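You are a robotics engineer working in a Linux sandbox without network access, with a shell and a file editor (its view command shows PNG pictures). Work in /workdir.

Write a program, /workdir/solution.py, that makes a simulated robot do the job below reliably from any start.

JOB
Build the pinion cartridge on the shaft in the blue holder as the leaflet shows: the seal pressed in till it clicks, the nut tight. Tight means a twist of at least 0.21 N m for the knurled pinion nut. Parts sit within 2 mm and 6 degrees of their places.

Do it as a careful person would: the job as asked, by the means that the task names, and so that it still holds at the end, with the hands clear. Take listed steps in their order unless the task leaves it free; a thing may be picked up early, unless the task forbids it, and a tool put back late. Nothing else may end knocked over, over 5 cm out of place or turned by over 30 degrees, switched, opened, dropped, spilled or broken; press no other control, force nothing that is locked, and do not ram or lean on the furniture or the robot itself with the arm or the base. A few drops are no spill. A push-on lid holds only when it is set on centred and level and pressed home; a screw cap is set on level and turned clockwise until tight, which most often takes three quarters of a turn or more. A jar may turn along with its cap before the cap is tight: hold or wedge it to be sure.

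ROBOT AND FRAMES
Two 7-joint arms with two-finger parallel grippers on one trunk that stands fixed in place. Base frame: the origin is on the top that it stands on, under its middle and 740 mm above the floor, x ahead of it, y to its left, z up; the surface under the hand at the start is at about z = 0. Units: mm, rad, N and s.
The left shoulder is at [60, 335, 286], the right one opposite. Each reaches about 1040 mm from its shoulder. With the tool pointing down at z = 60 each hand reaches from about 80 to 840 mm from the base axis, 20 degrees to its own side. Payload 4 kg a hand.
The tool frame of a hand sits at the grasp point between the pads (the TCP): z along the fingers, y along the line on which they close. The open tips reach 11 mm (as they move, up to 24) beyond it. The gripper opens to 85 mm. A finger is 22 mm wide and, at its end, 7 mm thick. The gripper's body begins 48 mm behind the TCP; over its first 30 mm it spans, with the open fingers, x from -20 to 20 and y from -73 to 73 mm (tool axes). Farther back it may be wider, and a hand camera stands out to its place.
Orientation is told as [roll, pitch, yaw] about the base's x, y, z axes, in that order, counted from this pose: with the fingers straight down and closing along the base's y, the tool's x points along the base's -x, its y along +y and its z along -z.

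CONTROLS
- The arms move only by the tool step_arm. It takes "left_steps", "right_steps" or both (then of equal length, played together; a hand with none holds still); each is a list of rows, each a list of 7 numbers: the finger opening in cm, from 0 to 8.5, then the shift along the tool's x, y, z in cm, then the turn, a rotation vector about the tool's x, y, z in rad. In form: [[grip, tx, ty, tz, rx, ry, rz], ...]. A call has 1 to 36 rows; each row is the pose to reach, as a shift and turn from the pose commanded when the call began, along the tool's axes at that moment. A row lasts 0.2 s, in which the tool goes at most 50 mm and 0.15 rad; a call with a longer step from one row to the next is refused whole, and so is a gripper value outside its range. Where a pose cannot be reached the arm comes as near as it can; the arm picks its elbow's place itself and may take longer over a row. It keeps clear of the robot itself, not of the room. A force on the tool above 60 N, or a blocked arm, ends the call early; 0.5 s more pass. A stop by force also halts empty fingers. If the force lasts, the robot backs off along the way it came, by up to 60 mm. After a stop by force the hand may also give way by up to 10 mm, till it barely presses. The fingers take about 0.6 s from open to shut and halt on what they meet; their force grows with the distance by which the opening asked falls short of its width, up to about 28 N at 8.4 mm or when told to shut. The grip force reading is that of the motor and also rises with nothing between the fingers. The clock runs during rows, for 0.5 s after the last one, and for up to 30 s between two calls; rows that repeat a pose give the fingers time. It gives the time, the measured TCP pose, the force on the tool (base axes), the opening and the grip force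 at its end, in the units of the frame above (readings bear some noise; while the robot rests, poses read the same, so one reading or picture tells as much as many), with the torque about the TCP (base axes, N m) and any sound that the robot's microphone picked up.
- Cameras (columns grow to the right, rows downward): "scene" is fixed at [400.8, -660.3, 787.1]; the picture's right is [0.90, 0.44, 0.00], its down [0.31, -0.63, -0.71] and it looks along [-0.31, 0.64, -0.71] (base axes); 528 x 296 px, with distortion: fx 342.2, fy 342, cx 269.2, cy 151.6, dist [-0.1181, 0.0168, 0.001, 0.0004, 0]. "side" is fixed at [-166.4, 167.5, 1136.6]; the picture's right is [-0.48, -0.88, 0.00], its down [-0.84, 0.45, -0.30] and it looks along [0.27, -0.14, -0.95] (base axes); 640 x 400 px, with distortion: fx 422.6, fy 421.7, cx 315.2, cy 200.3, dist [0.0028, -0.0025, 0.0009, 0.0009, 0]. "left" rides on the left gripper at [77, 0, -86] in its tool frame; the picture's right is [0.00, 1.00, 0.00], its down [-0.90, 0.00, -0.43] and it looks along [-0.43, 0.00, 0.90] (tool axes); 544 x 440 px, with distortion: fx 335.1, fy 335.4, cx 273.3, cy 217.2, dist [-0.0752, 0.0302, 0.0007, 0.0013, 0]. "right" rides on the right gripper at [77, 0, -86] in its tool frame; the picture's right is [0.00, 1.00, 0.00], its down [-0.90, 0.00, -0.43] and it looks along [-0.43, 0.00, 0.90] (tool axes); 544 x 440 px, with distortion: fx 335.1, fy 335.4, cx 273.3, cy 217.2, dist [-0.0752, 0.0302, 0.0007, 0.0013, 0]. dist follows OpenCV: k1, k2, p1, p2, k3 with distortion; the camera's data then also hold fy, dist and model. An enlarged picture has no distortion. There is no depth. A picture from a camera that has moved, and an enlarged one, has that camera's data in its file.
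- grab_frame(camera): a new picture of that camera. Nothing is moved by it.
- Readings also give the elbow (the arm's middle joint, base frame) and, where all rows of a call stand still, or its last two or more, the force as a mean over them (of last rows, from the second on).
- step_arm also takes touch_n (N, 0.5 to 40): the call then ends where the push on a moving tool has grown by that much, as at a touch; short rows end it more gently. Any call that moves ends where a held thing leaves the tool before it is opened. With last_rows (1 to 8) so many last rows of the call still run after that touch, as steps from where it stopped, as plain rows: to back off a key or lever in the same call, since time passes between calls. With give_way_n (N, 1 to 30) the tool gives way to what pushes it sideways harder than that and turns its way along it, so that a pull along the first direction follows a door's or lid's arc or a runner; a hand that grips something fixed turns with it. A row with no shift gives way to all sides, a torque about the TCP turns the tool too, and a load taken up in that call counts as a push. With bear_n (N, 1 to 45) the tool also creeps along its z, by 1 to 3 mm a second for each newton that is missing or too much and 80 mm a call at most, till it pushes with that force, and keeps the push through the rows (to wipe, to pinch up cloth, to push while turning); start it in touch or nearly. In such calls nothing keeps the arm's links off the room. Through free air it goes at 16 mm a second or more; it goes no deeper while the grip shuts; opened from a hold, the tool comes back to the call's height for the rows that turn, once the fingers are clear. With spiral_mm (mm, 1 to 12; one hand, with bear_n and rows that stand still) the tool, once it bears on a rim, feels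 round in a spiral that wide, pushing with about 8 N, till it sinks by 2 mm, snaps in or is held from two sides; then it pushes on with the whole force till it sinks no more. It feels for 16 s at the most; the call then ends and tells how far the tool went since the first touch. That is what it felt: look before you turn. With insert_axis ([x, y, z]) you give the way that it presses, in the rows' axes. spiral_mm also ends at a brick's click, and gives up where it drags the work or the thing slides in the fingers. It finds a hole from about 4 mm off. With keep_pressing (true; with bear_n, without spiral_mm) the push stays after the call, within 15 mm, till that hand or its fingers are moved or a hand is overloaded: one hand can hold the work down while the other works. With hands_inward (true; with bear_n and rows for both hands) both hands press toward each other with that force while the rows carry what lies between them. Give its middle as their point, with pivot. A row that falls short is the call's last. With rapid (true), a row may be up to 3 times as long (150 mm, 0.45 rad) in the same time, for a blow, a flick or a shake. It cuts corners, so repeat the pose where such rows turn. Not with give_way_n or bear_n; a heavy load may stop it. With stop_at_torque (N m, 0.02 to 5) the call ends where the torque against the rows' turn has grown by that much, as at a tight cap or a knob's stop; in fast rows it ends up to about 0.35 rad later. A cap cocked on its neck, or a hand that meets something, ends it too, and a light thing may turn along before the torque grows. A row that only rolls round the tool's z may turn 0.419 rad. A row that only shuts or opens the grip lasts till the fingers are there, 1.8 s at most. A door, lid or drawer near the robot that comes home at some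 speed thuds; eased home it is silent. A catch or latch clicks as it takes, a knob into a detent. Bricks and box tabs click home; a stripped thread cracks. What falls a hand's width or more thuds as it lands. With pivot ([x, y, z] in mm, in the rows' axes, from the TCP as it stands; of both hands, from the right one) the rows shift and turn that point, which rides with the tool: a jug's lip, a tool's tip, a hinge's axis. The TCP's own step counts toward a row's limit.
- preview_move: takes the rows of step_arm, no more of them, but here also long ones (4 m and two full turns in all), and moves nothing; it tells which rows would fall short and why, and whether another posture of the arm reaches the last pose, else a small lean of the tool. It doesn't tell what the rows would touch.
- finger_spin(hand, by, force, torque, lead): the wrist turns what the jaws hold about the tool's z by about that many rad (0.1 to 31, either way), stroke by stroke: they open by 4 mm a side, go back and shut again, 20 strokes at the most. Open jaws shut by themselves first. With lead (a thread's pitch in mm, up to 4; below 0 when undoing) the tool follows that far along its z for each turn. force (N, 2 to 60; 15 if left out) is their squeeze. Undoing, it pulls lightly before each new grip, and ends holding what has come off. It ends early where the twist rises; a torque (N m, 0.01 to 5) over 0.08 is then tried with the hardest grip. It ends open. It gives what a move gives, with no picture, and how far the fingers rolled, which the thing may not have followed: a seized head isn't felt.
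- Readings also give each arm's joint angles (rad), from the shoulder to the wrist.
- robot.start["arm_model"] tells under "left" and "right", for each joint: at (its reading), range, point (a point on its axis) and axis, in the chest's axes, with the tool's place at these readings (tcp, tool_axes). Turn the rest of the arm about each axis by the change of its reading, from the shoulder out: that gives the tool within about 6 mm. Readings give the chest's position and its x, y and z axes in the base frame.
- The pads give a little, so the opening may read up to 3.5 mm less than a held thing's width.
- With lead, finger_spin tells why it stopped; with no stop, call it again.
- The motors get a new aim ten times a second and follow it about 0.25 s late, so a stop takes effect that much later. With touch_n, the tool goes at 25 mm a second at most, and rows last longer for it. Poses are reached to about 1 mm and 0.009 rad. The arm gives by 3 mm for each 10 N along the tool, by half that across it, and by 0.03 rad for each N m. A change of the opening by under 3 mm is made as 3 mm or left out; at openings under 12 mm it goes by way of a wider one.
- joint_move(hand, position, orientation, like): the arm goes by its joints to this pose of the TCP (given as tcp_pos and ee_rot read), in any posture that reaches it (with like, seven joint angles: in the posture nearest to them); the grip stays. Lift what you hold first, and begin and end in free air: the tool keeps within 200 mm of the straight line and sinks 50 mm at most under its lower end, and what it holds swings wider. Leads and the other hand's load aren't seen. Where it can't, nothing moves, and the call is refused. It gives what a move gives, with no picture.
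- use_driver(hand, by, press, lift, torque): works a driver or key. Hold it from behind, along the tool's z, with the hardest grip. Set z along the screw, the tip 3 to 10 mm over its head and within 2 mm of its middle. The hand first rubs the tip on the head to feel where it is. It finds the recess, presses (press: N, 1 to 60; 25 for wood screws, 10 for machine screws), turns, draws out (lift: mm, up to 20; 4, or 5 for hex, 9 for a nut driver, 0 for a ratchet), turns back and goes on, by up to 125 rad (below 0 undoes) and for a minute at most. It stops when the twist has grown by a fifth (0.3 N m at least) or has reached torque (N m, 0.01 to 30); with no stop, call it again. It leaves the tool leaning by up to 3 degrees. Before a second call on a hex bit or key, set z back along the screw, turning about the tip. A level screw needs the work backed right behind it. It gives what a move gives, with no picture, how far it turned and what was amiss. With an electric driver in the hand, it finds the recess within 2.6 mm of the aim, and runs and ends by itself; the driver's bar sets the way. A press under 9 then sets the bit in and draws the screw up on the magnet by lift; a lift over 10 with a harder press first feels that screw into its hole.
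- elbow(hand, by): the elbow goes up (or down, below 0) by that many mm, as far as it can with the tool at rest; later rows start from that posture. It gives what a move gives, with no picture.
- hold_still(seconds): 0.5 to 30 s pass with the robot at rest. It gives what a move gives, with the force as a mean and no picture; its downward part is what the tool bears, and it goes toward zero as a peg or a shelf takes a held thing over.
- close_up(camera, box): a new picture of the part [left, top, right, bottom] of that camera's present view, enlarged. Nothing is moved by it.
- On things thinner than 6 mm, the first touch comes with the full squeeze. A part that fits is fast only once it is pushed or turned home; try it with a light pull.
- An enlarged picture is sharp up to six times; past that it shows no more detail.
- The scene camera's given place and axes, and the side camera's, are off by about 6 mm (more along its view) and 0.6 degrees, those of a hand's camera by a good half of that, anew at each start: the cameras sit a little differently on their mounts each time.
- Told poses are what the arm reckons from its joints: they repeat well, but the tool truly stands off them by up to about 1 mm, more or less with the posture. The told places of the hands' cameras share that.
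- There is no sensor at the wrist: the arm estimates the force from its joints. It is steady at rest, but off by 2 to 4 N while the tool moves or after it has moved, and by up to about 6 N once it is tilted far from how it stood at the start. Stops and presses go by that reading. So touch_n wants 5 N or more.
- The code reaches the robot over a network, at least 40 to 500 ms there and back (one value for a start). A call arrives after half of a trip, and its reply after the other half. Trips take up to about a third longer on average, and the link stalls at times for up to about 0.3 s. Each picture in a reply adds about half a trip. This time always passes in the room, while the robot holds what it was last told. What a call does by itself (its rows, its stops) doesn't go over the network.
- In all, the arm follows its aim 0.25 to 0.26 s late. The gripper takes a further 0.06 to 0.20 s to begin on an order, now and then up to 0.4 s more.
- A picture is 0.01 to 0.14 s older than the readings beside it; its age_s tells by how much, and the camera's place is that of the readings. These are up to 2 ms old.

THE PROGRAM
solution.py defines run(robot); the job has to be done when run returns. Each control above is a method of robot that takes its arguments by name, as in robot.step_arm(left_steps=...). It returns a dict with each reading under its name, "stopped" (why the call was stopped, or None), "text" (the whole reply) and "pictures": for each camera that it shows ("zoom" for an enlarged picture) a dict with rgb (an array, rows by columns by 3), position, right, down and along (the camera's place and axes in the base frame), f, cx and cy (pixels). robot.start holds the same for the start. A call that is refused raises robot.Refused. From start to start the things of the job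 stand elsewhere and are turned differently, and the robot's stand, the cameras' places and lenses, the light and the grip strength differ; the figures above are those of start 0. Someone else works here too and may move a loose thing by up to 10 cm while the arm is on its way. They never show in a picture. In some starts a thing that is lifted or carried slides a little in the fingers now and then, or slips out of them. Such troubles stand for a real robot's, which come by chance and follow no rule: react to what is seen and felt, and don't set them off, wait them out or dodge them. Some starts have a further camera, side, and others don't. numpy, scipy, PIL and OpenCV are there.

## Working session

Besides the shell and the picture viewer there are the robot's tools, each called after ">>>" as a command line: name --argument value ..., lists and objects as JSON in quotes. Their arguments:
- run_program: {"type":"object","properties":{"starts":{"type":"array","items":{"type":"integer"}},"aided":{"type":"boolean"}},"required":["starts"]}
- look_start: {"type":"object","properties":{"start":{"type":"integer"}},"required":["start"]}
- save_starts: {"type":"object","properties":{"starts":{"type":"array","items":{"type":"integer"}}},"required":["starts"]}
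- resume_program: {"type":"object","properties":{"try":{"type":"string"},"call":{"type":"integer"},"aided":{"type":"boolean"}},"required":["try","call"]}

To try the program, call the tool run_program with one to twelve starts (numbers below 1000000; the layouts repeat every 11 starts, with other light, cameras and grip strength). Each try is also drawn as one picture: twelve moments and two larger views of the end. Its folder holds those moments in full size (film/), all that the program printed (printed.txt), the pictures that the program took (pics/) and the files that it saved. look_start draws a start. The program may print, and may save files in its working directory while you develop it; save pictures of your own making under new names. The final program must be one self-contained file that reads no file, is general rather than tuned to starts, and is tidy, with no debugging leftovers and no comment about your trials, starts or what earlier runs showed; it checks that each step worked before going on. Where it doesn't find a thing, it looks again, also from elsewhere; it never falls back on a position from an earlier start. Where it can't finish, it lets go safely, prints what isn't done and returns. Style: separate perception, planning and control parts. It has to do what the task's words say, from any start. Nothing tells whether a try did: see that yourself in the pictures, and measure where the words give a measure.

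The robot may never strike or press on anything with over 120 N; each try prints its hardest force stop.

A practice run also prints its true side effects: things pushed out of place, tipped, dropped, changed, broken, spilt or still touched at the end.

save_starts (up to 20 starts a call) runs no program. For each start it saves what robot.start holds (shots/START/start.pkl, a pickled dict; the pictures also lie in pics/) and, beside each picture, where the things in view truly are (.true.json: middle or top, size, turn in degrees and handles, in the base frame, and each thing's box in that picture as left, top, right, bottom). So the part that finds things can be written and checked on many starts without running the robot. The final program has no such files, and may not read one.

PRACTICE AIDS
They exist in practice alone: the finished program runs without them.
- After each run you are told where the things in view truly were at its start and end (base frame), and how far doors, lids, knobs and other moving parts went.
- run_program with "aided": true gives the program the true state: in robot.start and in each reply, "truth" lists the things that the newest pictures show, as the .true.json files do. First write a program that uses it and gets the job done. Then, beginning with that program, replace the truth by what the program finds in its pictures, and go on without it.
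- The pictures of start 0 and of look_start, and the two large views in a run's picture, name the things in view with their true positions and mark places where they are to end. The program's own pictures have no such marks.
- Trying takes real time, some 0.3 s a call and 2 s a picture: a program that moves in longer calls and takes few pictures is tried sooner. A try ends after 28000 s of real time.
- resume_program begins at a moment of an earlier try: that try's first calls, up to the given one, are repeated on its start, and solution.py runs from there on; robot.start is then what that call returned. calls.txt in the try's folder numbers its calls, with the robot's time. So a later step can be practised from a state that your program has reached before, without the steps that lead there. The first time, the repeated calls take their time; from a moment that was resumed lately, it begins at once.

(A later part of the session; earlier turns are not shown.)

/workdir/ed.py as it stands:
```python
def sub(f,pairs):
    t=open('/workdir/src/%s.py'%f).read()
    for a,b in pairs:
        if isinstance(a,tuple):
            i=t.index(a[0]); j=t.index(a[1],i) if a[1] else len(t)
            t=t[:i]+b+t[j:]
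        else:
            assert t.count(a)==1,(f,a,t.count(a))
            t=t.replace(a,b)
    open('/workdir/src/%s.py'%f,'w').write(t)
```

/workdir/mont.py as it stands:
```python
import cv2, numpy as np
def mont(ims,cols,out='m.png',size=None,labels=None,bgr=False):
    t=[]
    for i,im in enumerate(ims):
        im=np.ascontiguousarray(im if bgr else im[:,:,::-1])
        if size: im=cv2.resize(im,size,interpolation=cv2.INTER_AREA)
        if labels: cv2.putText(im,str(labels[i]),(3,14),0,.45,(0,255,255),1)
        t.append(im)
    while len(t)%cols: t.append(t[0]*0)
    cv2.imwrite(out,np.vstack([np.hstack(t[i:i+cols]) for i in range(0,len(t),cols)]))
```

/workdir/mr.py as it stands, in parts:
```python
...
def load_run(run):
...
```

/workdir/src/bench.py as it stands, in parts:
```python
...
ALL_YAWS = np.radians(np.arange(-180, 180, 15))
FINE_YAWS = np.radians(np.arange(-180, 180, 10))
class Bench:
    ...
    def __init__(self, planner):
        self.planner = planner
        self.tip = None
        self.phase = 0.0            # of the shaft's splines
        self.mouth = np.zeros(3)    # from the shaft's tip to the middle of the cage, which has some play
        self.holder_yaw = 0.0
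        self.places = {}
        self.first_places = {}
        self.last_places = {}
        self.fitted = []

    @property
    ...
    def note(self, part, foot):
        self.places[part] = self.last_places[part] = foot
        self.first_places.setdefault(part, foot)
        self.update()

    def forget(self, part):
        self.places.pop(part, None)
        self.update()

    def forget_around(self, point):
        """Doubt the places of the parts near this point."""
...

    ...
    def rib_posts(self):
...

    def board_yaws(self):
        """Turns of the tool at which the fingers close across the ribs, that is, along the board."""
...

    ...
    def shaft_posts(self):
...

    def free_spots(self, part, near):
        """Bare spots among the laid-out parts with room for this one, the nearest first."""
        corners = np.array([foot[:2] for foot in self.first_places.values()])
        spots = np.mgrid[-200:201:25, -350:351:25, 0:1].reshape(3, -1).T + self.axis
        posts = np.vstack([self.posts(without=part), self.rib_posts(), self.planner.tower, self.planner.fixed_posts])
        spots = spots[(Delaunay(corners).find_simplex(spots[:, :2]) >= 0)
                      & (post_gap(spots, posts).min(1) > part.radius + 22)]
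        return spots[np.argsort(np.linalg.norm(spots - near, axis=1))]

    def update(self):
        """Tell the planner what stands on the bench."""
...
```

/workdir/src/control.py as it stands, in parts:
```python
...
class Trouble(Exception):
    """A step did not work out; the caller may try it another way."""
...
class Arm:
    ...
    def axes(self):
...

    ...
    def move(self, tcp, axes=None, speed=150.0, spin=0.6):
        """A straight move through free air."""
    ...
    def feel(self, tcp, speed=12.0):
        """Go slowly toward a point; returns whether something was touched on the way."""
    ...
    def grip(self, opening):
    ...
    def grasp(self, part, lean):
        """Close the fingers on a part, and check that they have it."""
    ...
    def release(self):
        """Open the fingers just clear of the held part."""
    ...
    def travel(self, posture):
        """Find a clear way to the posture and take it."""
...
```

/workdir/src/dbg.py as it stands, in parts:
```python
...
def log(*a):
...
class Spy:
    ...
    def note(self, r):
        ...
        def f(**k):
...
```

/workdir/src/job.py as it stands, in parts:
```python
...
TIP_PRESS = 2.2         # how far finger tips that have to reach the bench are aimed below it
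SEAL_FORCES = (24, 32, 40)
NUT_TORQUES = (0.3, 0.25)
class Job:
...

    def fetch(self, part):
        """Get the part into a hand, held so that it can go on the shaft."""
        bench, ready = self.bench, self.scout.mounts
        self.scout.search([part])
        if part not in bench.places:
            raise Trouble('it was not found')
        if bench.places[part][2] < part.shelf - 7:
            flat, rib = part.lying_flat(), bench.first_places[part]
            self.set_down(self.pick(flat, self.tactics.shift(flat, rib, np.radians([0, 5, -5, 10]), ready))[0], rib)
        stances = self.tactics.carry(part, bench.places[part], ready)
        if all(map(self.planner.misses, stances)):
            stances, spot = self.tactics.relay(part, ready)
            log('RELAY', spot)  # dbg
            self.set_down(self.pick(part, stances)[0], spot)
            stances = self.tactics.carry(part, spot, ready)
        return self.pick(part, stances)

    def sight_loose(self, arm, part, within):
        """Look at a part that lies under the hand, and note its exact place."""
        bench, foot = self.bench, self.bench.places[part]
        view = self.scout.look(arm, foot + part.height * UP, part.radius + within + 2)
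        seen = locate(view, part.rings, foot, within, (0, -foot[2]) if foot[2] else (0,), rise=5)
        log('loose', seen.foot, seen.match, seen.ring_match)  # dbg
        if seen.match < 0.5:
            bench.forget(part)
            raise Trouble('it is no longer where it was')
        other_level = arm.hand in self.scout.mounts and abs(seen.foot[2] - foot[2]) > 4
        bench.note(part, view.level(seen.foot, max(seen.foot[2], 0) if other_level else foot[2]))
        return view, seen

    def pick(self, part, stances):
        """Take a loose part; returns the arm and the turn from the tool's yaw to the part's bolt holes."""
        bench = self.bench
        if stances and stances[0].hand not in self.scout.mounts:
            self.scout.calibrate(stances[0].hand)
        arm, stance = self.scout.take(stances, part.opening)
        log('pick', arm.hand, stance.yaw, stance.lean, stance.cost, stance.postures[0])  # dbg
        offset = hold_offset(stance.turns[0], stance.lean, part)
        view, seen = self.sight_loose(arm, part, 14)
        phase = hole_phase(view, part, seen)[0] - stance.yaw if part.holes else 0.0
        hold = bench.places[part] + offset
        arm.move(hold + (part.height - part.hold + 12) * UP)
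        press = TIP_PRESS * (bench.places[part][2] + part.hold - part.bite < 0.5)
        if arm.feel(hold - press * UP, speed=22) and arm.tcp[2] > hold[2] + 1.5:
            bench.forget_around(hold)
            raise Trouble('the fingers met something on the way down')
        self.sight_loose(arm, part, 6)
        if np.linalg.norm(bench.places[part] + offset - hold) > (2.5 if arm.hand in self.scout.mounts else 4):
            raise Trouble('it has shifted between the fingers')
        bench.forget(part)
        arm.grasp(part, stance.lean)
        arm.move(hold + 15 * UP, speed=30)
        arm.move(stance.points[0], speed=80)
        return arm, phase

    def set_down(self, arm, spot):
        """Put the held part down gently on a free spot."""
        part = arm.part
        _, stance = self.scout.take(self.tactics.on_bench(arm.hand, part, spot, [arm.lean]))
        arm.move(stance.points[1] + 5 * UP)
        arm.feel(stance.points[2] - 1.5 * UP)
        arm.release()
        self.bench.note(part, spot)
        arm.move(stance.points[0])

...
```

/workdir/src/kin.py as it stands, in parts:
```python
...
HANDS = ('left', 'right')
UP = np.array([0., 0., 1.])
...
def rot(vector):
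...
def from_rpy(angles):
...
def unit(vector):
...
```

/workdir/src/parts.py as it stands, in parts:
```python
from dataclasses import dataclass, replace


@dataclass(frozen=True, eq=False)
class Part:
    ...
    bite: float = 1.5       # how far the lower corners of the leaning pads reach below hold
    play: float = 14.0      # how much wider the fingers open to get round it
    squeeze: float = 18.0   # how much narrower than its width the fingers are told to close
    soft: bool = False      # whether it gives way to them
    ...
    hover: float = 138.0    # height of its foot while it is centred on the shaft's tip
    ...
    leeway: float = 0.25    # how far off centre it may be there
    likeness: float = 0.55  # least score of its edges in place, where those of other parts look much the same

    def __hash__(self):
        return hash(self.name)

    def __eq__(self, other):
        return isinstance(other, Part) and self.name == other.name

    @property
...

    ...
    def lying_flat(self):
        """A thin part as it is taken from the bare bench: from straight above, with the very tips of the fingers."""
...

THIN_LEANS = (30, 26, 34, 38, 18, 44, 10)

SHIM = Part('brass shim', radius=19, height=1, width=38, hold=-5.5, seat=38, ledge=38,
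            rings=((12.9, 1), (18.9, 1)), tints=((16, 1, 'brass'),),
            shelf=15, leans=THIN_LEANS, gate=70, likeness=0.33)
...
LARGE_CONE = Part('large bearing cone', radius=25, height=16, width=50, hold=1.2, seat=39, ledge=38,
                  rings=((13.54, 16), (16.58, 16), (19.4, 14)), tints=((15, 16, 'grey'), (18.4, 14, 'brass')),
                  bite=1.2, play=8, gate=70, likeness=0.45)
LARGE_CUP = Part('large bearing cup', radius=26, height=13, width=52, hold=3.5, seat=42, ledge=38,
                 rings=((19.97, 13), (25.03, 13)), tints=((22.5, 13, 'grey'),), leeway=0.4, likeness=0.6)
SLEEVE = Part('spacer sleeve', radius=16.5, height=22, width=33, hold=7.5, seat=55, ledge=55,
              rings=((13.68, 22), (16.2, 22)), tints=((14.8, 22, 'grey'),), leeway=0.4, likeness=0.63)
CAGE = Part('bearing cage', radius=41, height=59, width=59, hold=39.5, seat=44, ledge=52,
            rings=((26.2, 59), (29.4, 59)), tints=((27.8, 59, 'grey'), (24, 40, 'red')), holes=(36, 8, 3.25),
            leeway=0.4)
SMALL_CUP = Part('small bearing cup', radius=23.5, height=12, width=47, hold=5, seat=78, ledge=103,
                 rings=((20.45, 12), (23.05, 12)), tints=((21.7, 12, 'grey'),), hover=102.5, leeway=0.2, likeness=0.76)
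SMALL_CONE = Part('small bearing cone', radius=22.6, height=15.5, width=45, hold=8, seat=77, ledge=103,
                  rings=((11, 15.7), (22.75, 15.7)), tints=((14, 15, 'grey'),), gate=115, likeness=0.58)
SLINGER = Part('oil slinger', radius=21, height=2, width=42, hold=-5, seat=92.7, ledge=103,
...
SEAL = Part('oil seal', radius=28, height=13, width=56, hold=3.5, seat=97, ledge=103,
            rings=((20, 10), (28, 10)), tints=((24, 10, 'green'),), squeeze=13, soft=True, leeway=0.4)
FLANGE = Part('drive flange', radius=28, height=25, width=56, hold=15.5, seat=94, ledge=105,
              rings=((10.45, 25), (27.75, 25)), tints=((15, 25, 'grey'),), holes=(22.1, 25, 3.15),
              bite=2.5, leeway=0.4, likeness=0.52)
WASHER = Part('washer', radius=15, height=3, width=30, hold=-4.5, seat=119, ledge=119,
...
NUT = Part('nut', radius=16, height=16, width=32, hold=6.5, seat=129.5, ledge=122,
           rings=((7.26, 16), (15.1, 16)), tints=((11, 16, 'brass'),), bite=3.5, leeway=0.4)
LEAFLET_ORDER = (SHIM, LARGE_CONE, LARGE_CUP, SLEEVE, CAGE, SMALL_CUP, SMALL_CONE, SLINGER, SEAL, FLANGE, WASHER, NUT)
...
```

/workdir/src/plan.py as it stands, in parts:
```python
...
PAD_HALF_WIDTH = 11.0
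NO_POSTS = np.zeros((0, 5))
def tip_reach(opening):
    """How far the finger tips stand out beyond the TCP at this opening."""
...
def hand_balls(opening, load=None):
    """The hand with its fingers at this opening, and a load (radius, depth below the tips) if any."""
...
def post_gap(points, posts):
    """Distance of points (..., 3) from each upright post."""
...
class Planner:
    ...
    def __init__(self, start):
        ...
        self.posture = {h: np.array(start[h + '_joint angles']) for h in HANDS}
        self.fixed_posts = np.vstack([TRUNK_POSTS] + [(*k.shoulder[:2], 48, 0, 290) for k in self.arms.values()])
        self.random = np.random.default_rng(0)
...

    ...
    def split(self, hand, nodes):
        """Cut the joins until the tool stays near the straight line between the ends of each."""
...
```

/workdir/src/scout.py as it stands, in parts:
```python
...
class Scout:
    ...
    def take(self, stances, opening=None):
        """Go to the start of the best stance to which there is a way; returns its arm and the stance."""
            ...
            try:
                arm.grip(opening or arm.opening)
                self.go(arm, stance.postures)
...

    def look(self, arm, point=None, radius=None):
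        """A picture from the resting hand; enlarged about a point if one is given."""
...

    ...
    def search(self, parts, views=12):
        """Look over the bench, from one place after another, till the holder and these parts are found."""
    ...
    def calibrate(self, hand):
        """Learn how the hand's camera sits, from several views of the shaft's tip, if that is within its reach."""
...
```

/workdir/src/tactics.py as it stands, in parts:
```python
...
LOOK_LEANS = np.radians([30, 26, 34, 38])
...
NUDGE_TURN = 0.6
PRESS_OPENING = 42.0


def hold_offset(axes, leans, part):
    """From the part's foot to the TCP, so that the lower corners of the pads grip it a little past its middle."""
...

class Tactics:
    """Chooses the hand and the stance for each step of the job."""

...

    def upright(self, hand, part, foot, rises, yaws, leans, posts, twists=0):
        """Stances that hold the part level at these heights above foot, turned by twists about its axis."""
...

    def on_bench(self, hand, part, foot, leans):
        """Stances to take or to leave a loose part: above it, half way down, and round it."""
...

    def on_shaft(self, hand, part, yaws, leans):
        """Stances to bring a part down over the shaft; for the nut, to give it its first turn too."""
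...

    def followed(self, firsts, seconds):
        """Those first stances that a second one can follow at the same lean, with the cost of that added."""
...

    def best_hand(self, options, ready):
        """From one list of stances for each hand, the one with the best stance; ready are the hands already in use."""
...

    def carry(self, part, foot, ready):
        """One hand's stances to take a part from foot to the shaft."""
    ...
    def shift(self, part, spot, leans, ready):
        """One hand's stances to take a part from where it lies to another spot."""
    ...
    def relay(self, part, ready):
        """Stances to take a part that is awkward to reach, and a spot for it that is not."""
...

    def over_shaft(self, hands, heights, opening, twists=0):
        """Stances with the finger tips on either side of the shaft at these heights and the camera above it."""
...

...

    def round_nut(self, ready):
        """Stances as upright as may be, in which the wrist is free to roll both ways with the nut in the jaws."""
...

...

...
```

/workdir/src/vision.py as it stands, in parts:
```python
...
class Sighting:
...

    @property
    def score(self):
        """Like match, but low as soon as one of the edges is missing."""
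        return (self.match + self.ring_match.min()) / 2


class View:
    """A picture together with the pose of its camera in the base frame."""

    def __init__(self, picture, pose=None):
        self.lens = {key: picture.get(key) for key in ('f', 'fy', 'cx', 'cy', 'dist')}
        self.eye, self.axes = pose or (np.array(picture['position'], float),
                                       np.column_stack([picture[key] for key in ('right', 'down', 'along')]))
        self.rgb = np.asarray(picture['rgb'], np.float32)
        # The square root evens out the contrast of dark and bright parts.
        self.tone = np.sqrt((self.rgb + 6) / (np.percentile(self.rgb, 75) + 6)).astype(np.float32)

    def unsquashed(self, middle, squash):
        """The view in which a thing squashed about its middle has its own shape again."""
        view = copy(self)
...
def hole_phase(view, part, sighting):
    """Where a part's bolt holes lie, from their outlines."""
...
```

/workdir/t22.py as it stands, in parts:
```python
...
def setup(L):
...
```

```bash
cd /workdir && cat > t37.py <<'E'
from t22 import *
import re
pl,b,t=setup(1)
lines=open('runs/039_start133/log.txt').read().split('\n')
for i,l in enumerate(lines):
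    if 'fell short' in l or 'did not get' in l:
        m=re.search(r'(left|right).*t [\d.]+ (\[.*?\]) (\[.*?\]) F.* w ([\d.]+)',lines[i-1])
        if not m: continue
        tcp,ax=np.array(eval(m[2])),from_rpy(eval(m[3])); sh=hand_balls(float(m[4]))
        c=tcp+sh[:,:3]@ax.T; g=post_gap(c,pl.fixed_posts[-1:])[:,0]-sh[:,3]; g2=np.linalg.norm(c-pl.arms['right'].shoulder,axis=1)-58-sh[:,3]
        print(m[1],tcp,m[3],'gap %.1f'%g.min(),sh[g.argmin()],np.round(c[g.argmin()]),'shoulder %.1f'%g2.min(),lines[i-1].split('w ')[-1][:150])
E
python3 t37.py; grep -l "fell short\|did not get" runs/03[4-9]*/log.txt; grep -c REFUSED runs/039*/log.txt
```

```text
left [ 152.2 -351.    99.3] [0.045, -0.354, -2.517] gap 10.2 [  0.   -38.95 -25.38  19.  ] [ 135. -314.  121.] shoulder 31.2 51.9 0.1 
left [ 153.4 -345.2   87.1] [0.004, -0.347, -2.435] gap 10.3 [  0.   -38.95 -25.38  19.  ] [ 135. -310.  111.] shoulder 41.4 51.9 0.0 
left [ 153.4 -347.1   84.6] [0.016, -0.347, -2.433] gap 9.4 [  0.   -38.95 -25.38  19.  ] [ 134. -312.  108.] shoulder 40.6 51.9 0.1 
left [ 156.4 -344.8   89.3] [0.038, 0.525, 0.799] gap 12.3 [ 6.5  29.45 14.62  6.  ] [ 126. -333.   81.] shoulder 18.3 51.9 0.1 
left [ 155.9 -346.    89. ] [0.03, 0.524, 0.785] gap 12.0 [ 6.5  29.45 14.62  6.  ] [ 126. -334.   80.] shoulder 17.4 51.9 0.0 
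left [ 154.8 -337.5   85.9] [0.019, 0.527, 0.747] gap 11.6 [ 6.5  29.45 14.62  6.  ] [ 125. -324.   77.] shoulder 20.1 51.9 0.0 
left [ 152.9 -343.3   87.4] [0.023, -0.368, -2.489] gap 12.1 [ -6.5  -29.45  14.62   6.  ] [ 126. -327.   75.] shoulder 40.7 51.9 0.0 
left [ 153.2 -343.1   89.9] [0.016, -0.338, -2.433] gap 10.1 [  0.   -38.95 -25.38  19.  ] [ 134. -308.  113.] shoulder 38.1 51.9 0.1 
left [ 150.1 -345.7   81.9] [0.005, -0.344, -2.613] gap 10.1 [ -40.    0. -100.   30.] [ 146. -347.  190.] shoulder 42.6 51.9 0.1 
left [ 154.8 -349.4   89.2] [-0.017, 0.532, 0.702] gap 12.0 [ 6.5  29.45 14.62  6.  ] [ 126. -336.   79.] shoulder 16.0 51.9 0.1 
left [ 155.2 -340.6   95.5] [0.007, 0.564, 0.696] gap 12.2 [ 6.5  29.45 14.62  6.  ] [ 126. -326.   87.] shoulder 22.6 51.9 0.0 
left [ 154.9 -347.6   90.7] [-0.01, 0.525, 0.707] gap 12.0 [ 6.5  29.45 14.62  6.  ] [ 126. -334.   81.] shoulder 15.2 51.9 0.1 
left [ 154.5 -351.   107.1] [-0.045, 0.56, 0.641] gap 12.1 [ 85.   0. -97.  21.] [ 135. -360.  234.] shoulder 14.5 51.9 0.0 
left [ 155.4 -352.    93.3] [-0.014, 0.543, 0.714] gap 12.7 [ 6.5  29.45 14.62  6.  ] [ 126. -339.   84.] shoulder 15.9 51.9 0.1 
left [ 155.2 -346.4   84.8] [-0.023, 0.501, 0.675] gap 9.8 [ 85.   0. -97.  21.] [ 132. -362.  211.] shoulder 15.0 51.9 0.0 
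left [ 156.3 -349.3   84.6] [-0.014, 0.518, 0.862] gap 9.1 [  0.    38.95 -25.38  19.  ] [ 134. -314.  106.] shoulder 12.2 51.9 0.0 
left [ 154.9 -353.    99.4] [-0.005, 0.548, 0.74] gap 12.1 [ 6.5  29.45 14.62  6.  ] [ 125. -340.   90.] shoulder 13.8 51.9 0.0 
left [ 156.8 -346.6   87.7] [-0.009, 0.532, 0.878] gap 10.0 [  0.    38.95 -25.38  19.  ] [ 135. -312.  109.] shoulder 13.4 51.9 0.1 
left [ 157.6 -353.6   84.1] [-0.016, 0.541, 0.862] gap 9.9 [  0.    38.95 -25.38  19.  ] [ 136. -318.  105.] shoulder 15.5 51.9 0.0 
left [ 156.5 -348.8   85.4] [-0.021, 0.513, 0.871] gap 8.8 [  0.    38.95 -25.38  19.  ] [ 134. -314.  107.] shoulder 10.7 51.9 0.1 
left [ 156.8 -340.9   78.7] [0.037, 0.522, 0.909] gap 11.5 [  0.    38.95 -25.38  19.  ] [ 135. -307.  102.] shoulder 20.1 51.9 0.1 
left [ 154.9 -346.7   91. ] [-0.012, 0.527, 0.707] gap 12.0 [ 6.5  29.45 14.62  6.  ] [ 126. -333.   81.] shoulder 15.4 51.9 0.0 
left [ 155.2 -342.2   90.7] [-0.016, 0.521, 0.691] gap 10.4 [ 85.   0. -97.  21.] [ 135. -357.  217.] shoulder 16.2 51.9 0.1 
left [ 155.3 -340.9   85.4] [-0.007, 0.518, 0.693] gap 10.6 [ 85.   0. -97.  21.] [ 135. -357.  212.] shoulder 18.7 51.9 0.0 
left [ 154.9 -351.6   96.2] [-0.021, 0.541, 0.691] gap 12.4 [ 6.5  29.45 14.62  6.  ] [ 126. -338.   86.] shoulder 14.6 51.9 0.1 
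left [ 155.4 -340.8   91. ] [0.007, 0.518, 0.716] gap 12.4 [ 85.   0. -97.  21.] [ 136. -358.  217.] shoulder 16.9 51.9 0.1 
left [ 154.6 -346.1   83.9] [-0.03, 0.512, 0.665] gap 8.9 [ 85.   0. -97.  21.] [ 132. -360.  210.] shoulder 16.3 51.9 0.1 
left [ 154.4 -342.6   97.7] [-0.009, 0.531, 0.691] gap 11.0 [ 85.   0. -97.  21.] [ 135. -357.  224.] shoulder 15.0 51.9 0.1 
left [ 153.8 -352.1   94.1] [-0.017, 0.525, 0.712] gap 11.3 [ 6.5  29.45 14.62  6.  ] [ 125. -339.   84.] shoulder 11.5 51.9 0.0 
left [ 155.  -351.5   93. ] [-0.017, 0.525, 0.712] gap 12.4 [ 6.5  29.45 14.62  6.  ] [ 126. -338.   83.] shoulder 13.1 51.9 0.1 
left [ 155.  -342.4   87.2] [-0.007, 0.518, 0.71] gap 11.3 [ 85.   0. -97.  21.] [ 135. -359.  214.] shoulder 16.8 51.9 0.1 
left [ 154.9 -346.3   92.7] [-0.023, 0.527, 0.691] gap 11.3 [ 85.   0. -97.  21.] [ 134. -360.  219.] shoulder 14.7 51.9 0.1 
left [ 154.7 -344.    89.1] [0.009, 0.517, 0.716] gap 11.7 [ 6.5  29.45 14.62  6.  ] [ 126. -330.   80.] shoulder 16.2 51.9 0.0 
left [ 154.6 -353.6   93.4] [-0.031, 0.548, 0.693] gap 12.3 [ 6.5  29.45 14.62  6.  ] [ 126. -340.   84.] shoulder 15.1 51.9 0.2 
left [ 155.4 -349.5   85.5] [-0.014, 0.523, 0.7] gap 12.7 [ 6.5  29.45 14.62  6.  ] [ 127. -336.   76.] shoulder 17.0 51.9 0.1 
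left [ 155.3 -347.8   95.3] [-0.019, 0.529, 0.675] gap 12.4 [ 85.   0. -97.  21.] [ 135. -362.  222.] shoulder 15.0 51.9 0.1 
left [ 155.6 -349.8   85.6] [-0.021, 0.518, 0.697] gap 13.0 [ 6.5  29.45 14.62  6.  ] [ 127. -336.   76.] shoulder 16.1 51.9 0.1 
runs/036_start128/log.txt
runs/039_start133/log.txt
runs/039_start136/log.txt
runs/039_start132/log.txt:0
runs/039_start133/log.txt:39
runs/039_start134/log.txt:1
runs/039_start135/log.txt:0
runs/039_start136/log.txt:2
runs/039_start137/log.txt:0
runs/039_start138/log.txt:1
runs/039_start139/log.txt:2
runs/039_start140/log.txt:0
runs/039_start141/log.txt:0
runs/039_start142/log.txt:0
runs/039_start143/log.txt:0
```

```bash
cd /workdir && cp -r src old/src_039b && python3 - <<'E'
from ed import sub
sub('plan',[("(*k.shoulder[:2], 48, 0, 290)","(*k.shoulder[:2], 59, 0, 290)")])
sub('parts',[
("from dataclasses import dataclass, replace\n","from dataclasses import dataclass, replace\nimport numpy as np\n"),
("""    likeness: float = 0.55  # least score of its edges in place, where those of other parts look much the same
""","""    likeness: float = 0.55  # least score of its edges in place, where those of other parts look much the same
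    outline: tuple = ()     # corners of its side view
    band: tuple = ()        # heights between which it has its width
    underside: tuple = ()   # circular edges that show when it is upside down, if they differ
    slant: float = 90.0     # degrees by which its axis is off the upright when it lies on its side
    turn: float = 0.0       # degrees by which it has to be tipped, if it has fallen over
    heading: float = None   # where its top points, if it lies on its side
"""),
("""

THIN_LEANS =""",'''
    @property
    def side_view(self):
        """For each circle of its outline as it lies on its side: radius, way along the bench from the grip, height."""
        radii, along = (np.array(self.outline) - (0, np.mean(self.band))).T
        sin, cos = np.sin(np.radians(self.slant)), np.cos(np.radians(self.slant))
        return np.column_stack([radii, along * sin, along * cos + (radii * sin - along * cos).max()])

    def on_its_side(self, heading):
        radii, along, heights = self.side_view.T
        return replace(self, radius=np.hypot(radii, along).max(), height=(heights + radii).max(), bite=3.7,
                       hold=np.interp(0, along, heights) - 8, leans=(45, 35, 55, -25, -15, -35), turn=75,
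                       heading=heading)

    def upside_down(self):
        return replace(self, rings=self.underside, hold=self.height - self.band[1] + 3, bite=2, leans=(-45,), turn=106)


THIN_LEANS ='''),
])
sub('tactics',[
("PRESS_OPENING = 42.0\n","PRESS_OPENING = 42.0\nHOOK_DEPTH = 4.0\n"),
(("    def on_bench(","    def on_shaft("),'''    def cornered(self, hand, corners, yaws, leans, opening, posts, twists=0):
        """Stances with the lower corners of the leaning finger tips about these points, turned there by twists."""
        def waypoints(axes, leans):
            turns = rot(np.broadcast_to(twists, len(corners))[:, None] * UP) @ axes
            return (corners - 2.5 * unit(turns[..., 0] * [1, 1, 0]) + PAD_HALF_WIDTH * turns[..., 0]
                    - tip_reach(opening) * turns[..., 2]), turns
        return self.planner.stances(hand, yaws, leans, waypoints, hand_balls(opening), posts,
                                    lambda leans: 12 * np.abs(leans - LOOK_LEANS[0]))

    def on_bench(self, hand, part, foot, leans):
        """Stances to take or to leave a loose part: above it, half way down, and round it."""
        on_rib = foot[2] > 11
        yaws = self.bench.board_yaws() if on_rib else FINE_YAWS
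        if part.heading is not None:
            yaws = part.heading + np.array([0, np.pi])
        posts = np.vstack([self.bench.posts(without=part), self.planner.tower, NO_POSTS if on_rib else self.bench.rib_posts()])
        return self.upright(hand, part, foot, (part.height - part.hold + 45, 15, 0), yaws, leans, posts)

'''),
(("    def followed(","    def best_hand("),'''    def followed(self, firsts, seconds, turn=0.0):
        """The first stances that a second can follow at the same lean, or tipped by turn, with its cost added."""
        found = []
        for lean in {second.lean for second in seconds}:
            matching = [second for second in seconds if second.lean == lean][:30]
            for first in [first for first in firsts if tipped(first.lean, turn) == lean][:40]:
                found.append(replace(first, cost=first.cost + min(
                    second.cost + 0.4 * self.planner.travel(first.postures[0], second.postures[0]) for second in matching)))
        return found

'''),
("""class Tactics:""",'''def tipped(leans, degrees):
    """The leans after the hand has turned this far through the upright."""
    return leans - np.sign(leans) * np.radians(degrees)


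class Tactics:'''),
(("    def over_shaft(","    def round_nut("),'''    def drag(self, part, ready):
        """Stances that hook the shut finger tips into the bore of a hemmed-in part and draw it to a free spot."""
        foot, posts = self.bench.places[part], self.bench.all_posts(without=part)
        for spot in self.bench.free_spots(part, foot)[:40:2]:
            room = post_gap(np.linspace(foot, spot, 16) + UP, posts).min(1)
            if room.min() < min(room[0] - 1, part.radius + 4) or not self.carry(part, spot, ready):
                continue
            corners = np.array([foot, foot, spot, spot]) + np.outer(part.height - HOOK_DEPTH + np.array([45, 0, 0, 45]), UP)
            yaws = np.arctan2(*(spot - foot)[1::-1]) + np.radians(np.arange(-60, 61, 15))
            stances = self.best_hand([self.cornered(hand, corners, yaws, LOOK_LEANS, 0, posts) for hand in HANDS], ready)
            if stances:
                return stances, spot
        return [], None

    def to_settle(self, hand, part, spot, leans):
        """Stances to lower a tipped part till it, or the fingers, touch the bench."""
        return self.on_bench(hand, replace(part, hold=2.5, bite=1.5, height=30, heading=None), spot, leans)

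    def tip_up(self, part, ready):
        """Stances to take a fallen part and tip it, toward its foot if that can be done, and a spot to do it on."""
        foot, leans = self.bench.places[part], np.radians(part.leans)
        takes = {hand: self.on_bench(hand, part, foot, leans) for hand in HANDS}
        for stance in sum(takes.values(), []) if part.heading is not None else ():
            stance.cost += 8 * (stance.lean * np.cos(stance.yaw - part.heading) < 0)
        for spot in self.bench.free_spots(part, foot, 40)[:30:2]:
            stances = self.best_hand([self.followed(
                takes[hand], self.to_settle(hand, part, spot, tipped(leans, part.turn)), part.turn) for hand in HANDS], ready)
            if stances:
                return stances, spot
        return [], None

    def above(self, part, ready):
        """Stances with the camera above a loose part."""
        corners = self.bench.places[part] + np.outer([part.height + 55], UP)
        return self.best_hand([self.cornered(hand, corners, ALL_YAWS, LOOK_LEANS, 85, self.bench.all_posts())
                               for hand in HANDS], ready)

    def over_shaft(self, hands, heights, opening, twists=0):
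        """Stances with the finger tips on either side of the shaft at these heights and the camera above it."""
        corners, posts = self.bench.axis + np.outer(heights, UP), np.vstack([self.bench.posts(), self.bench.thread_post()])
        return [stance for hand in hands
                for stance in self.cornered(hand, corners, ALL_YAWS, LOOK_LEANS, opening, posts, twists)]

'''),
])
E
grep -n "shaft_posts\|PRESS_OPENING" src/*.py | grep -v exp
```

```text
src/bench.py:101:    def shaft_posts(self):
src/bench.py:124:        self.planner.tower = np.vstack([holder, self.shaft_posts()] + stack)
src/job.py:240:            self.tactics.over_shaft(self.scout.mounts, (170, top + 8, top - 5), PRESS_OPENING), PRESS_OPENING)
src/tactics.py:9:PRESS_OPENING = 42.0
src/tactics.py:63:        posts = np.vstack([self.bench.posts(without=part), self.bench.shaft_posts()])
```

```bash
cd /workdir && python3 - <<'E'
from ed import sub
sub('tactics',[
("self.bench.thread_post()","self.bench.shaft_posts()[:1]"),
("PRESS_OPENING = 42.0\n",""),
])
sub('bench',[
("        self.fitted = []\n","        self.dropped = set()        # parts that may have fallen over\n        self.fitted = []\n"),
("""        self.places[part] = self.last_places[part] = foot
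""","""        self.places.pop(part, None)
        self.places[part] = self.last_places[part] = foot
"""),
("""    def forget(self, part):""",'''    def as_it_lies(self, part):
        return next(known for known in self.places if known == part)

    def forget(self, part):'''),
(("    def free_spots(","        return spots[np.argsort"),'''    def all_posts(self, without=None):
        return np.vstack([self.posts(without), self.rib_posts(), self.planner.tower, self.planner.fixed_posts])

    def free_spots(self, part, near, room=22):
        """Bare spots among the laid-out parts with this much room round the part, the nearest first."""
        corners = np.array([foot[:2] for foot in self.first_places.values()])
        spots = np.mgrid[-200:201:25, -350:351:25, 0:1].reshape(3, -1).T + self.axis
        spots = spots[(Delaunay(corners).find_simplex(spots[:, :2]) >= 0)
                      & (post_gap(spots, self.all_posts(without=part)).min(1) > part.radius + room)]
'''),
])
sub('scout',[
("arm.grip(opening or arm.opening)","arm.grip(arm.opening if opening is None else opening)"),
("""    def look(self, arm,""",'''    def reach(self, stances, opening):
        """Like take, for an empty hand, whose camera is calibrated first if need be."""
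        if stances and stances[0].hand not in self.mounts:
            self.calibrate(stances[0].hand)
        return self.take(stances, opening)

    def look(self, arm,'''),
])
sub('job',[
("SEAL_FORCES =","PRESS_OPENING = 42.0\nSEAL_FORCES ="),
(("    def fetch(","    def sight_loose("),'''    def fetch(self, part):
        """Get the part into a hand, held so that it can go on the shaft."""
        bench, ready = self.bench, self.scout.mounts
        for _ in range(6):
            self.scout.search([part])
            if part not in bench.places:
                raise Trouble('it was not found')
            if part in bench.dropped and self.examine(part).turn:
                self.tip_up(bench.as_it_lies(part))
            elif bench.places[part][2] < part.shelf - 7:
                flat, rib = part.lying_flat(), bench.first_places[part]
                self.set_down(self.pick(flat, self.tactics.shift(flat, rib, np.radians([0, 5, -5, 10]), ready))[0], rib)
            else:
                stances = self.tactics.carry(part, bench.places[part], ready)
                if not all(map(self.planner.misses, stances)):
                    return self.pick(part, stances)
                self.relocate(part)
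        raise Trouble('it could not be laid so that a hand can take it')

    def examine(self, part):
        """Look at a loose part from straight above; notes and returns it as it lies."""
        arm, _ = self.scout.reach(self.tactics.above(self.bench.as_it_lies(part), self.scout.mounts), 85)
        self.sight_loose(arm, part, 14)
        return part

    def tip_up(self, part):
        """Take a part that has fallen over, tip it with the wrist and let it settle on the bench."""
        stances, spot = self.tactics.tip_up(part, self.scout.mounts)
        arm, stance = self.scout.reach(stances, part.opening)
        log('tip up', arm.hand, stance.yaw, stance.lean, stance.cost, spot)  # dbg
        self.close_in(arm, part, stance.points[2])
        self.lift(arm, part, stance)
        _, stance = self.scout.take(self.tactics.to_settle(arm.hand, part, spot, [tipped(stance.lean, part.turn)]))
        log('settle', stance.yaw, stance.lean, stance.cost)  # dbg
        arm.move(stance.points[2] + (part.radius + 8) * UP)
        arm.feel(stance.points[2])
        arm.release()
        self.bench.last_places[part] = spot
        arm.move(arm.aim - 60 * arm.axes[:, 2] + 10 * UP, speed=60)

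    def relocate(self, part):
        """Move a part that is awkward to reach to a spot that is not: by another grip, or else by its bore."""
        stances, spot = self.tactics.relay(part, self.scout.mounts)
        log('RELAY', spot)  # dbg
        if not all(map(self.planner.misses, stances)):
            return self.set_down(self.pick(part, stances)[0], spot)
        self.examine(part)
        stances, spot = self.tactics.drag(part, self.scout.mounts)
        arm, stance = self.scout.reach(stances, 0)
        log('DRAG', arm.hand, stance.yaw, stance.lean, stance.cost, spot)  # dbg
        self.bench.forget(part)
        arm.move(stance.points[1] + 12 * UP)
        if arm.feel(stance.points[1]):
            raise Trouble('the finger tips did not find its bore')
        arm.move(stance.points[2], speed=30)
        arm.move(stance.points[3])
        arm.grip(part.opening)
        self.bench.note(part, spot)
        self.sight_loose(arm, part, 25)

'''),
(("    def pick(","    def set_down("),'''    def pick(self, part, stances):
        """Take a loose part; returns the arm and the turn from the tool's yaw to the part's bolt holes."""
        bench = self.bench
        arm, stance = self.scout.reach(stances, part.opening)
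        log('pick', arm.hand, stance.yaw, stance.lean, stance.cost, stance.postures[0])  # dbg
        view, seen = self.sight_loose(arm, part, 14)
        phase = hole_phase(view, part, seen)[0] - stance.yaw if part.holes else 0.0
        foot = bench.places[part]
        self.close_in(arm, part, foot + hold_offset(stance.turns[0], stance.lean, part))
        self.sight_loose(arm, part, 6)
        if np.linalg.norm(bench.places[part] - foot) > (2.5 if arm.hand in self.scout.mounts else 4):
            raise Trouble('it has shifted between the fingers')
        self.lift(arm, part, stance)
        return arm, phase

    def close_in(self, arm, part, hold):
        """Feel the open fingers down round a part, till the TCP is at hold."""
        arm.move(hold + (part.height - part.hold + 12) * UP)
        press = TIP_PRESS * (self.bench.places[part][2] + part.hold - part.bite < 0.5)
        if arm.feel(hold - press * UP, speed=22) and arm.tcp[2] > hold[2] + 1.5:
            self.bench.forget_around(hold)
            raise Trouble('the fingers met something on the way down')

    def lift(self, arm, part, stance):
        self.bench.forget(part)
        arm.grasp(part, stance.lean)
        arm.move(arm.aim + 15 * UP, speed=30)
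        arm.move(stance.points[0], speed=80)

'''),
])
sub('parts',[
("bite=1.2, play=8, gate=70, likeness=0.45)","bite=1.2, play=8, gate=70, likeness=0.45,\n                  outline=((25, 0), (25, 2.5), (19.4, 14), (16.6, 16)), band=(0, 2.5))"),
("leeway=0.4, likeness=0.6)","leeway=0.4, likeness=0.6,\n                 outline=((26, 0), (26, 13)), band=(0, 13))"),
("leeway=0.4, likeness=0.63)","leeway=0.4, likeness=0.63,\n              outline=((16.5, 0), (16.5, 22)), band=(0, 22))"),
("            leeway=0.4)\nSMALL_CUP","            leeway=0.4, outline=((41, 0), (41, 8), (29.5, 8), (29.5, 59)), band=(8, 51), slant=102.7)\nSMALL_CUP"),
("leeway=0.2, likeness=0.76)","leeway=0.2, likeness=0.76,\n                 outline=((23.5, 0), (23.5, 12)), band=(0, 12))"),
("gate=115, likeness=0.58)","gate=115, likeness=0.58,\n                  outline=((18, 0), (22.6, 12), (22.6, 15.5)), band=(8, 15.5), slant=70)"),
("soft=True, leeway=0.4)","soft=True, leeway=0.4,\n            outline=((28, 0), (28, 10)), band=(0, 10))"),
("bite=2.5, leeway=0.4, likeness=0.52)","bite=2.5, leeway=0.4, likeness=0.52,\n              outline=((18, 0), (18, 15), (28, 15), (28, 25)), band=(15, 25))"),
("bite=3.5, leeway=0.4)","bite=3.5, leeway=0.4,\n           outline=((11.5, 0), (11.5, 3), (16, 3), (16, 16)), band=(3, 16))"),
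])
E
cat > t36.py <<'E'
from t22 import *
pl,b,t=setup(1); p=LARGE_CONE
b.forget(SHIM); b.fitted.append(SHIM); b.update()
t0=time.time(); print(len(t.above(p,{'left'})),time.time()-t0)
print(t.relay(p,{'left'}),time.time()-t0)
st,spot=t.drag(p,{'left'}); print(spot,time.time()-t0,[(s.hand,round(s.yaw,2),round(s.lean,2),round(s.cost,1)) for s in st[:6]])
for L in (0,1,2,6,7):
    pl,b,t=setup(L)
    for p in (LARGE_CONE,SLEEVE,CAGE,NUT):
        out=[]
        foot=b.places[p]
        for v in [p.upside_down()]+[p.on_its_side(h) for h in np.arange(4)*1.6]:
            b.note(v,foot); t0=time.time(); st,spot=t.tip_up(v,{'left'})
            s=min(st,key=pl.effort) if st else None
            out.append('%s%d:%.1f(%.0fs)'%(s.hand[0],np.degrees(s.lean).round(),s.cost,time.time()-t0) if s else 'NONE(%.0fs)'%(time.time()-t0))
        b.note(p,foot); print(L,p.name,foot,*out)
E
python3 t36.py
```

```text
0 0.12790560722351074
([], None) 18.83341932296753
[ 155. -280.    0.] 19.509902000427246 [('left', np.float64(0.92), np.float64(0.59), np.float64(2.7)), ('left', np.float64(0.92), np.float64(0.59), np.float64(3.1)), ('left', np.float64(0.92), np.float64(0.59), np.float64(3.1)), ('left', np.float64(0.65), np.float64(0.59), np.float64(3.3)), ('left', np.float64(0.92), np.float64(0.59), np.float64(3.4)), ('left', np.float64(0.92), np.float64(0.59), np.float64(3.7))]
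0 large bearing cone [201.  56.   0.] r-45:13.9(0s) l-25:10.4(1s) r-25:8.5(1s) l-15:12.3(1s) l-15:10.3(1s)
0 spacer sleeve [163. 240.   0.] l-45:12.2(0s) r45:8.3(1s) l45:17.1(1s) r45:16.3(1s) l45:9.1(1s)
0 bearing cage [319.  92.   0.] l-45:12.1(0s) NONE(0s) NONE(0s) NONE(0s) NONE(0s)
0 nut [ 158. -329.    0.] l-45:13.5(0s) l-25:10.9(1s) NONE(1s) l-25:18.5(1s) NONE(1s)
1 large bearing cone [ 146. -348.    0.] NONE(0s) NONE(2s) NONE(2s) NONE(2s) NONE(2s)
1 spacer sleeve [232. -91.   0.] l-45:12.8(0s) l-15:9.3(1s) l-25:8.9(1s) l-25:8.8(1s) l-25:9.1(1s)
1 bearing cage [ 251. -283.    0.] NONE(0s) NONE(0s) NONE(0s) NONE(0s) NONE(0s)
1 nut [   4. -652.    0.] r-45:13.3(0s) r45:8.9(0s) r-15:17.6(0s) r45:16.9(0s) r-15:9.6(0s)
2 large bearing cone [250. -22.   0.] r-45:12.5(0s) l-25:8.5(1s) r45:8.8(1s) l-25:16.5(1s) l-25:8.6(1s)
2 spacer sleeve [  52. -219.    0.] r-45:17.1(0s) NONE(1s) l-15:9.8(1s) l45:18.9(1s) l-15:17.8(1s)
2 bearing cage [  -5. -131.    0.] NONE(0s) NONE(0s) NONE(0s) NONE(0s) NONE(0s)
2 nut [315. 121.   0.] l-45:12.5(0s) r45:16.4(1s) r-25:8.6(1s) r45:8.4(1s) l-25:9.0(1s)
6 large bearing cone [175. -83.   0.] NONE(0s) l45:8.3(1s) r45:11.0(1s) l-25:9.0(1s) l-25:9.0(1s)
6 spacer sleeve [  12. -257.    0.] NONE(0s) NONE(0s) NONE(0s) NONE(0s) NONE(0s)
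6 bearing cage [  58. -151.    0.] l-45:16.6(0s) l55:8.3(1s) NONE(1s) l-25:9.2(1s) NONE(1s)
6 nut [152. 333.   0.] NONE(0s) NONE(0s) NONE(0s) NONE(0s) NONE(0s)
7 large bearing cone [269. -73.   0.] l-45:12.4(0s) l-25:8.4(1s) l-25:9.0(1s) l-25:8.7(1s) l-25:8.6(1s)
7 spacer sleeve [ 198. -349.    0.] l-45:11.8(0s) r45:9.6(1s) l45:8.8(1s) l-15:17.9(1s) r45:10.4(1s)
7 bearing cage [  56. -189.    0.] l-45:12.2(0s) NONE(0s) NONE(0s) NONE(0s) NONE(0s)
7 nut [198. 291.   0.] l-45:12.1(0s) r-25:8.5(1s) r-15:10.5(1s) r-25:16.5(1s) r-25:8.8(1s)
```

```bash
cd /workdir && python3 - <<'E'
from mr import *
a=load_run('39_139')
l=[(n,p) for n,p in a.items() if p['tag'].startswith('scan')][:15]
mont([p['rgb'] for n,p in l],5,size=(380,307),labels=[str(n) for n,p in l])
E
```

```text
(no output)
```

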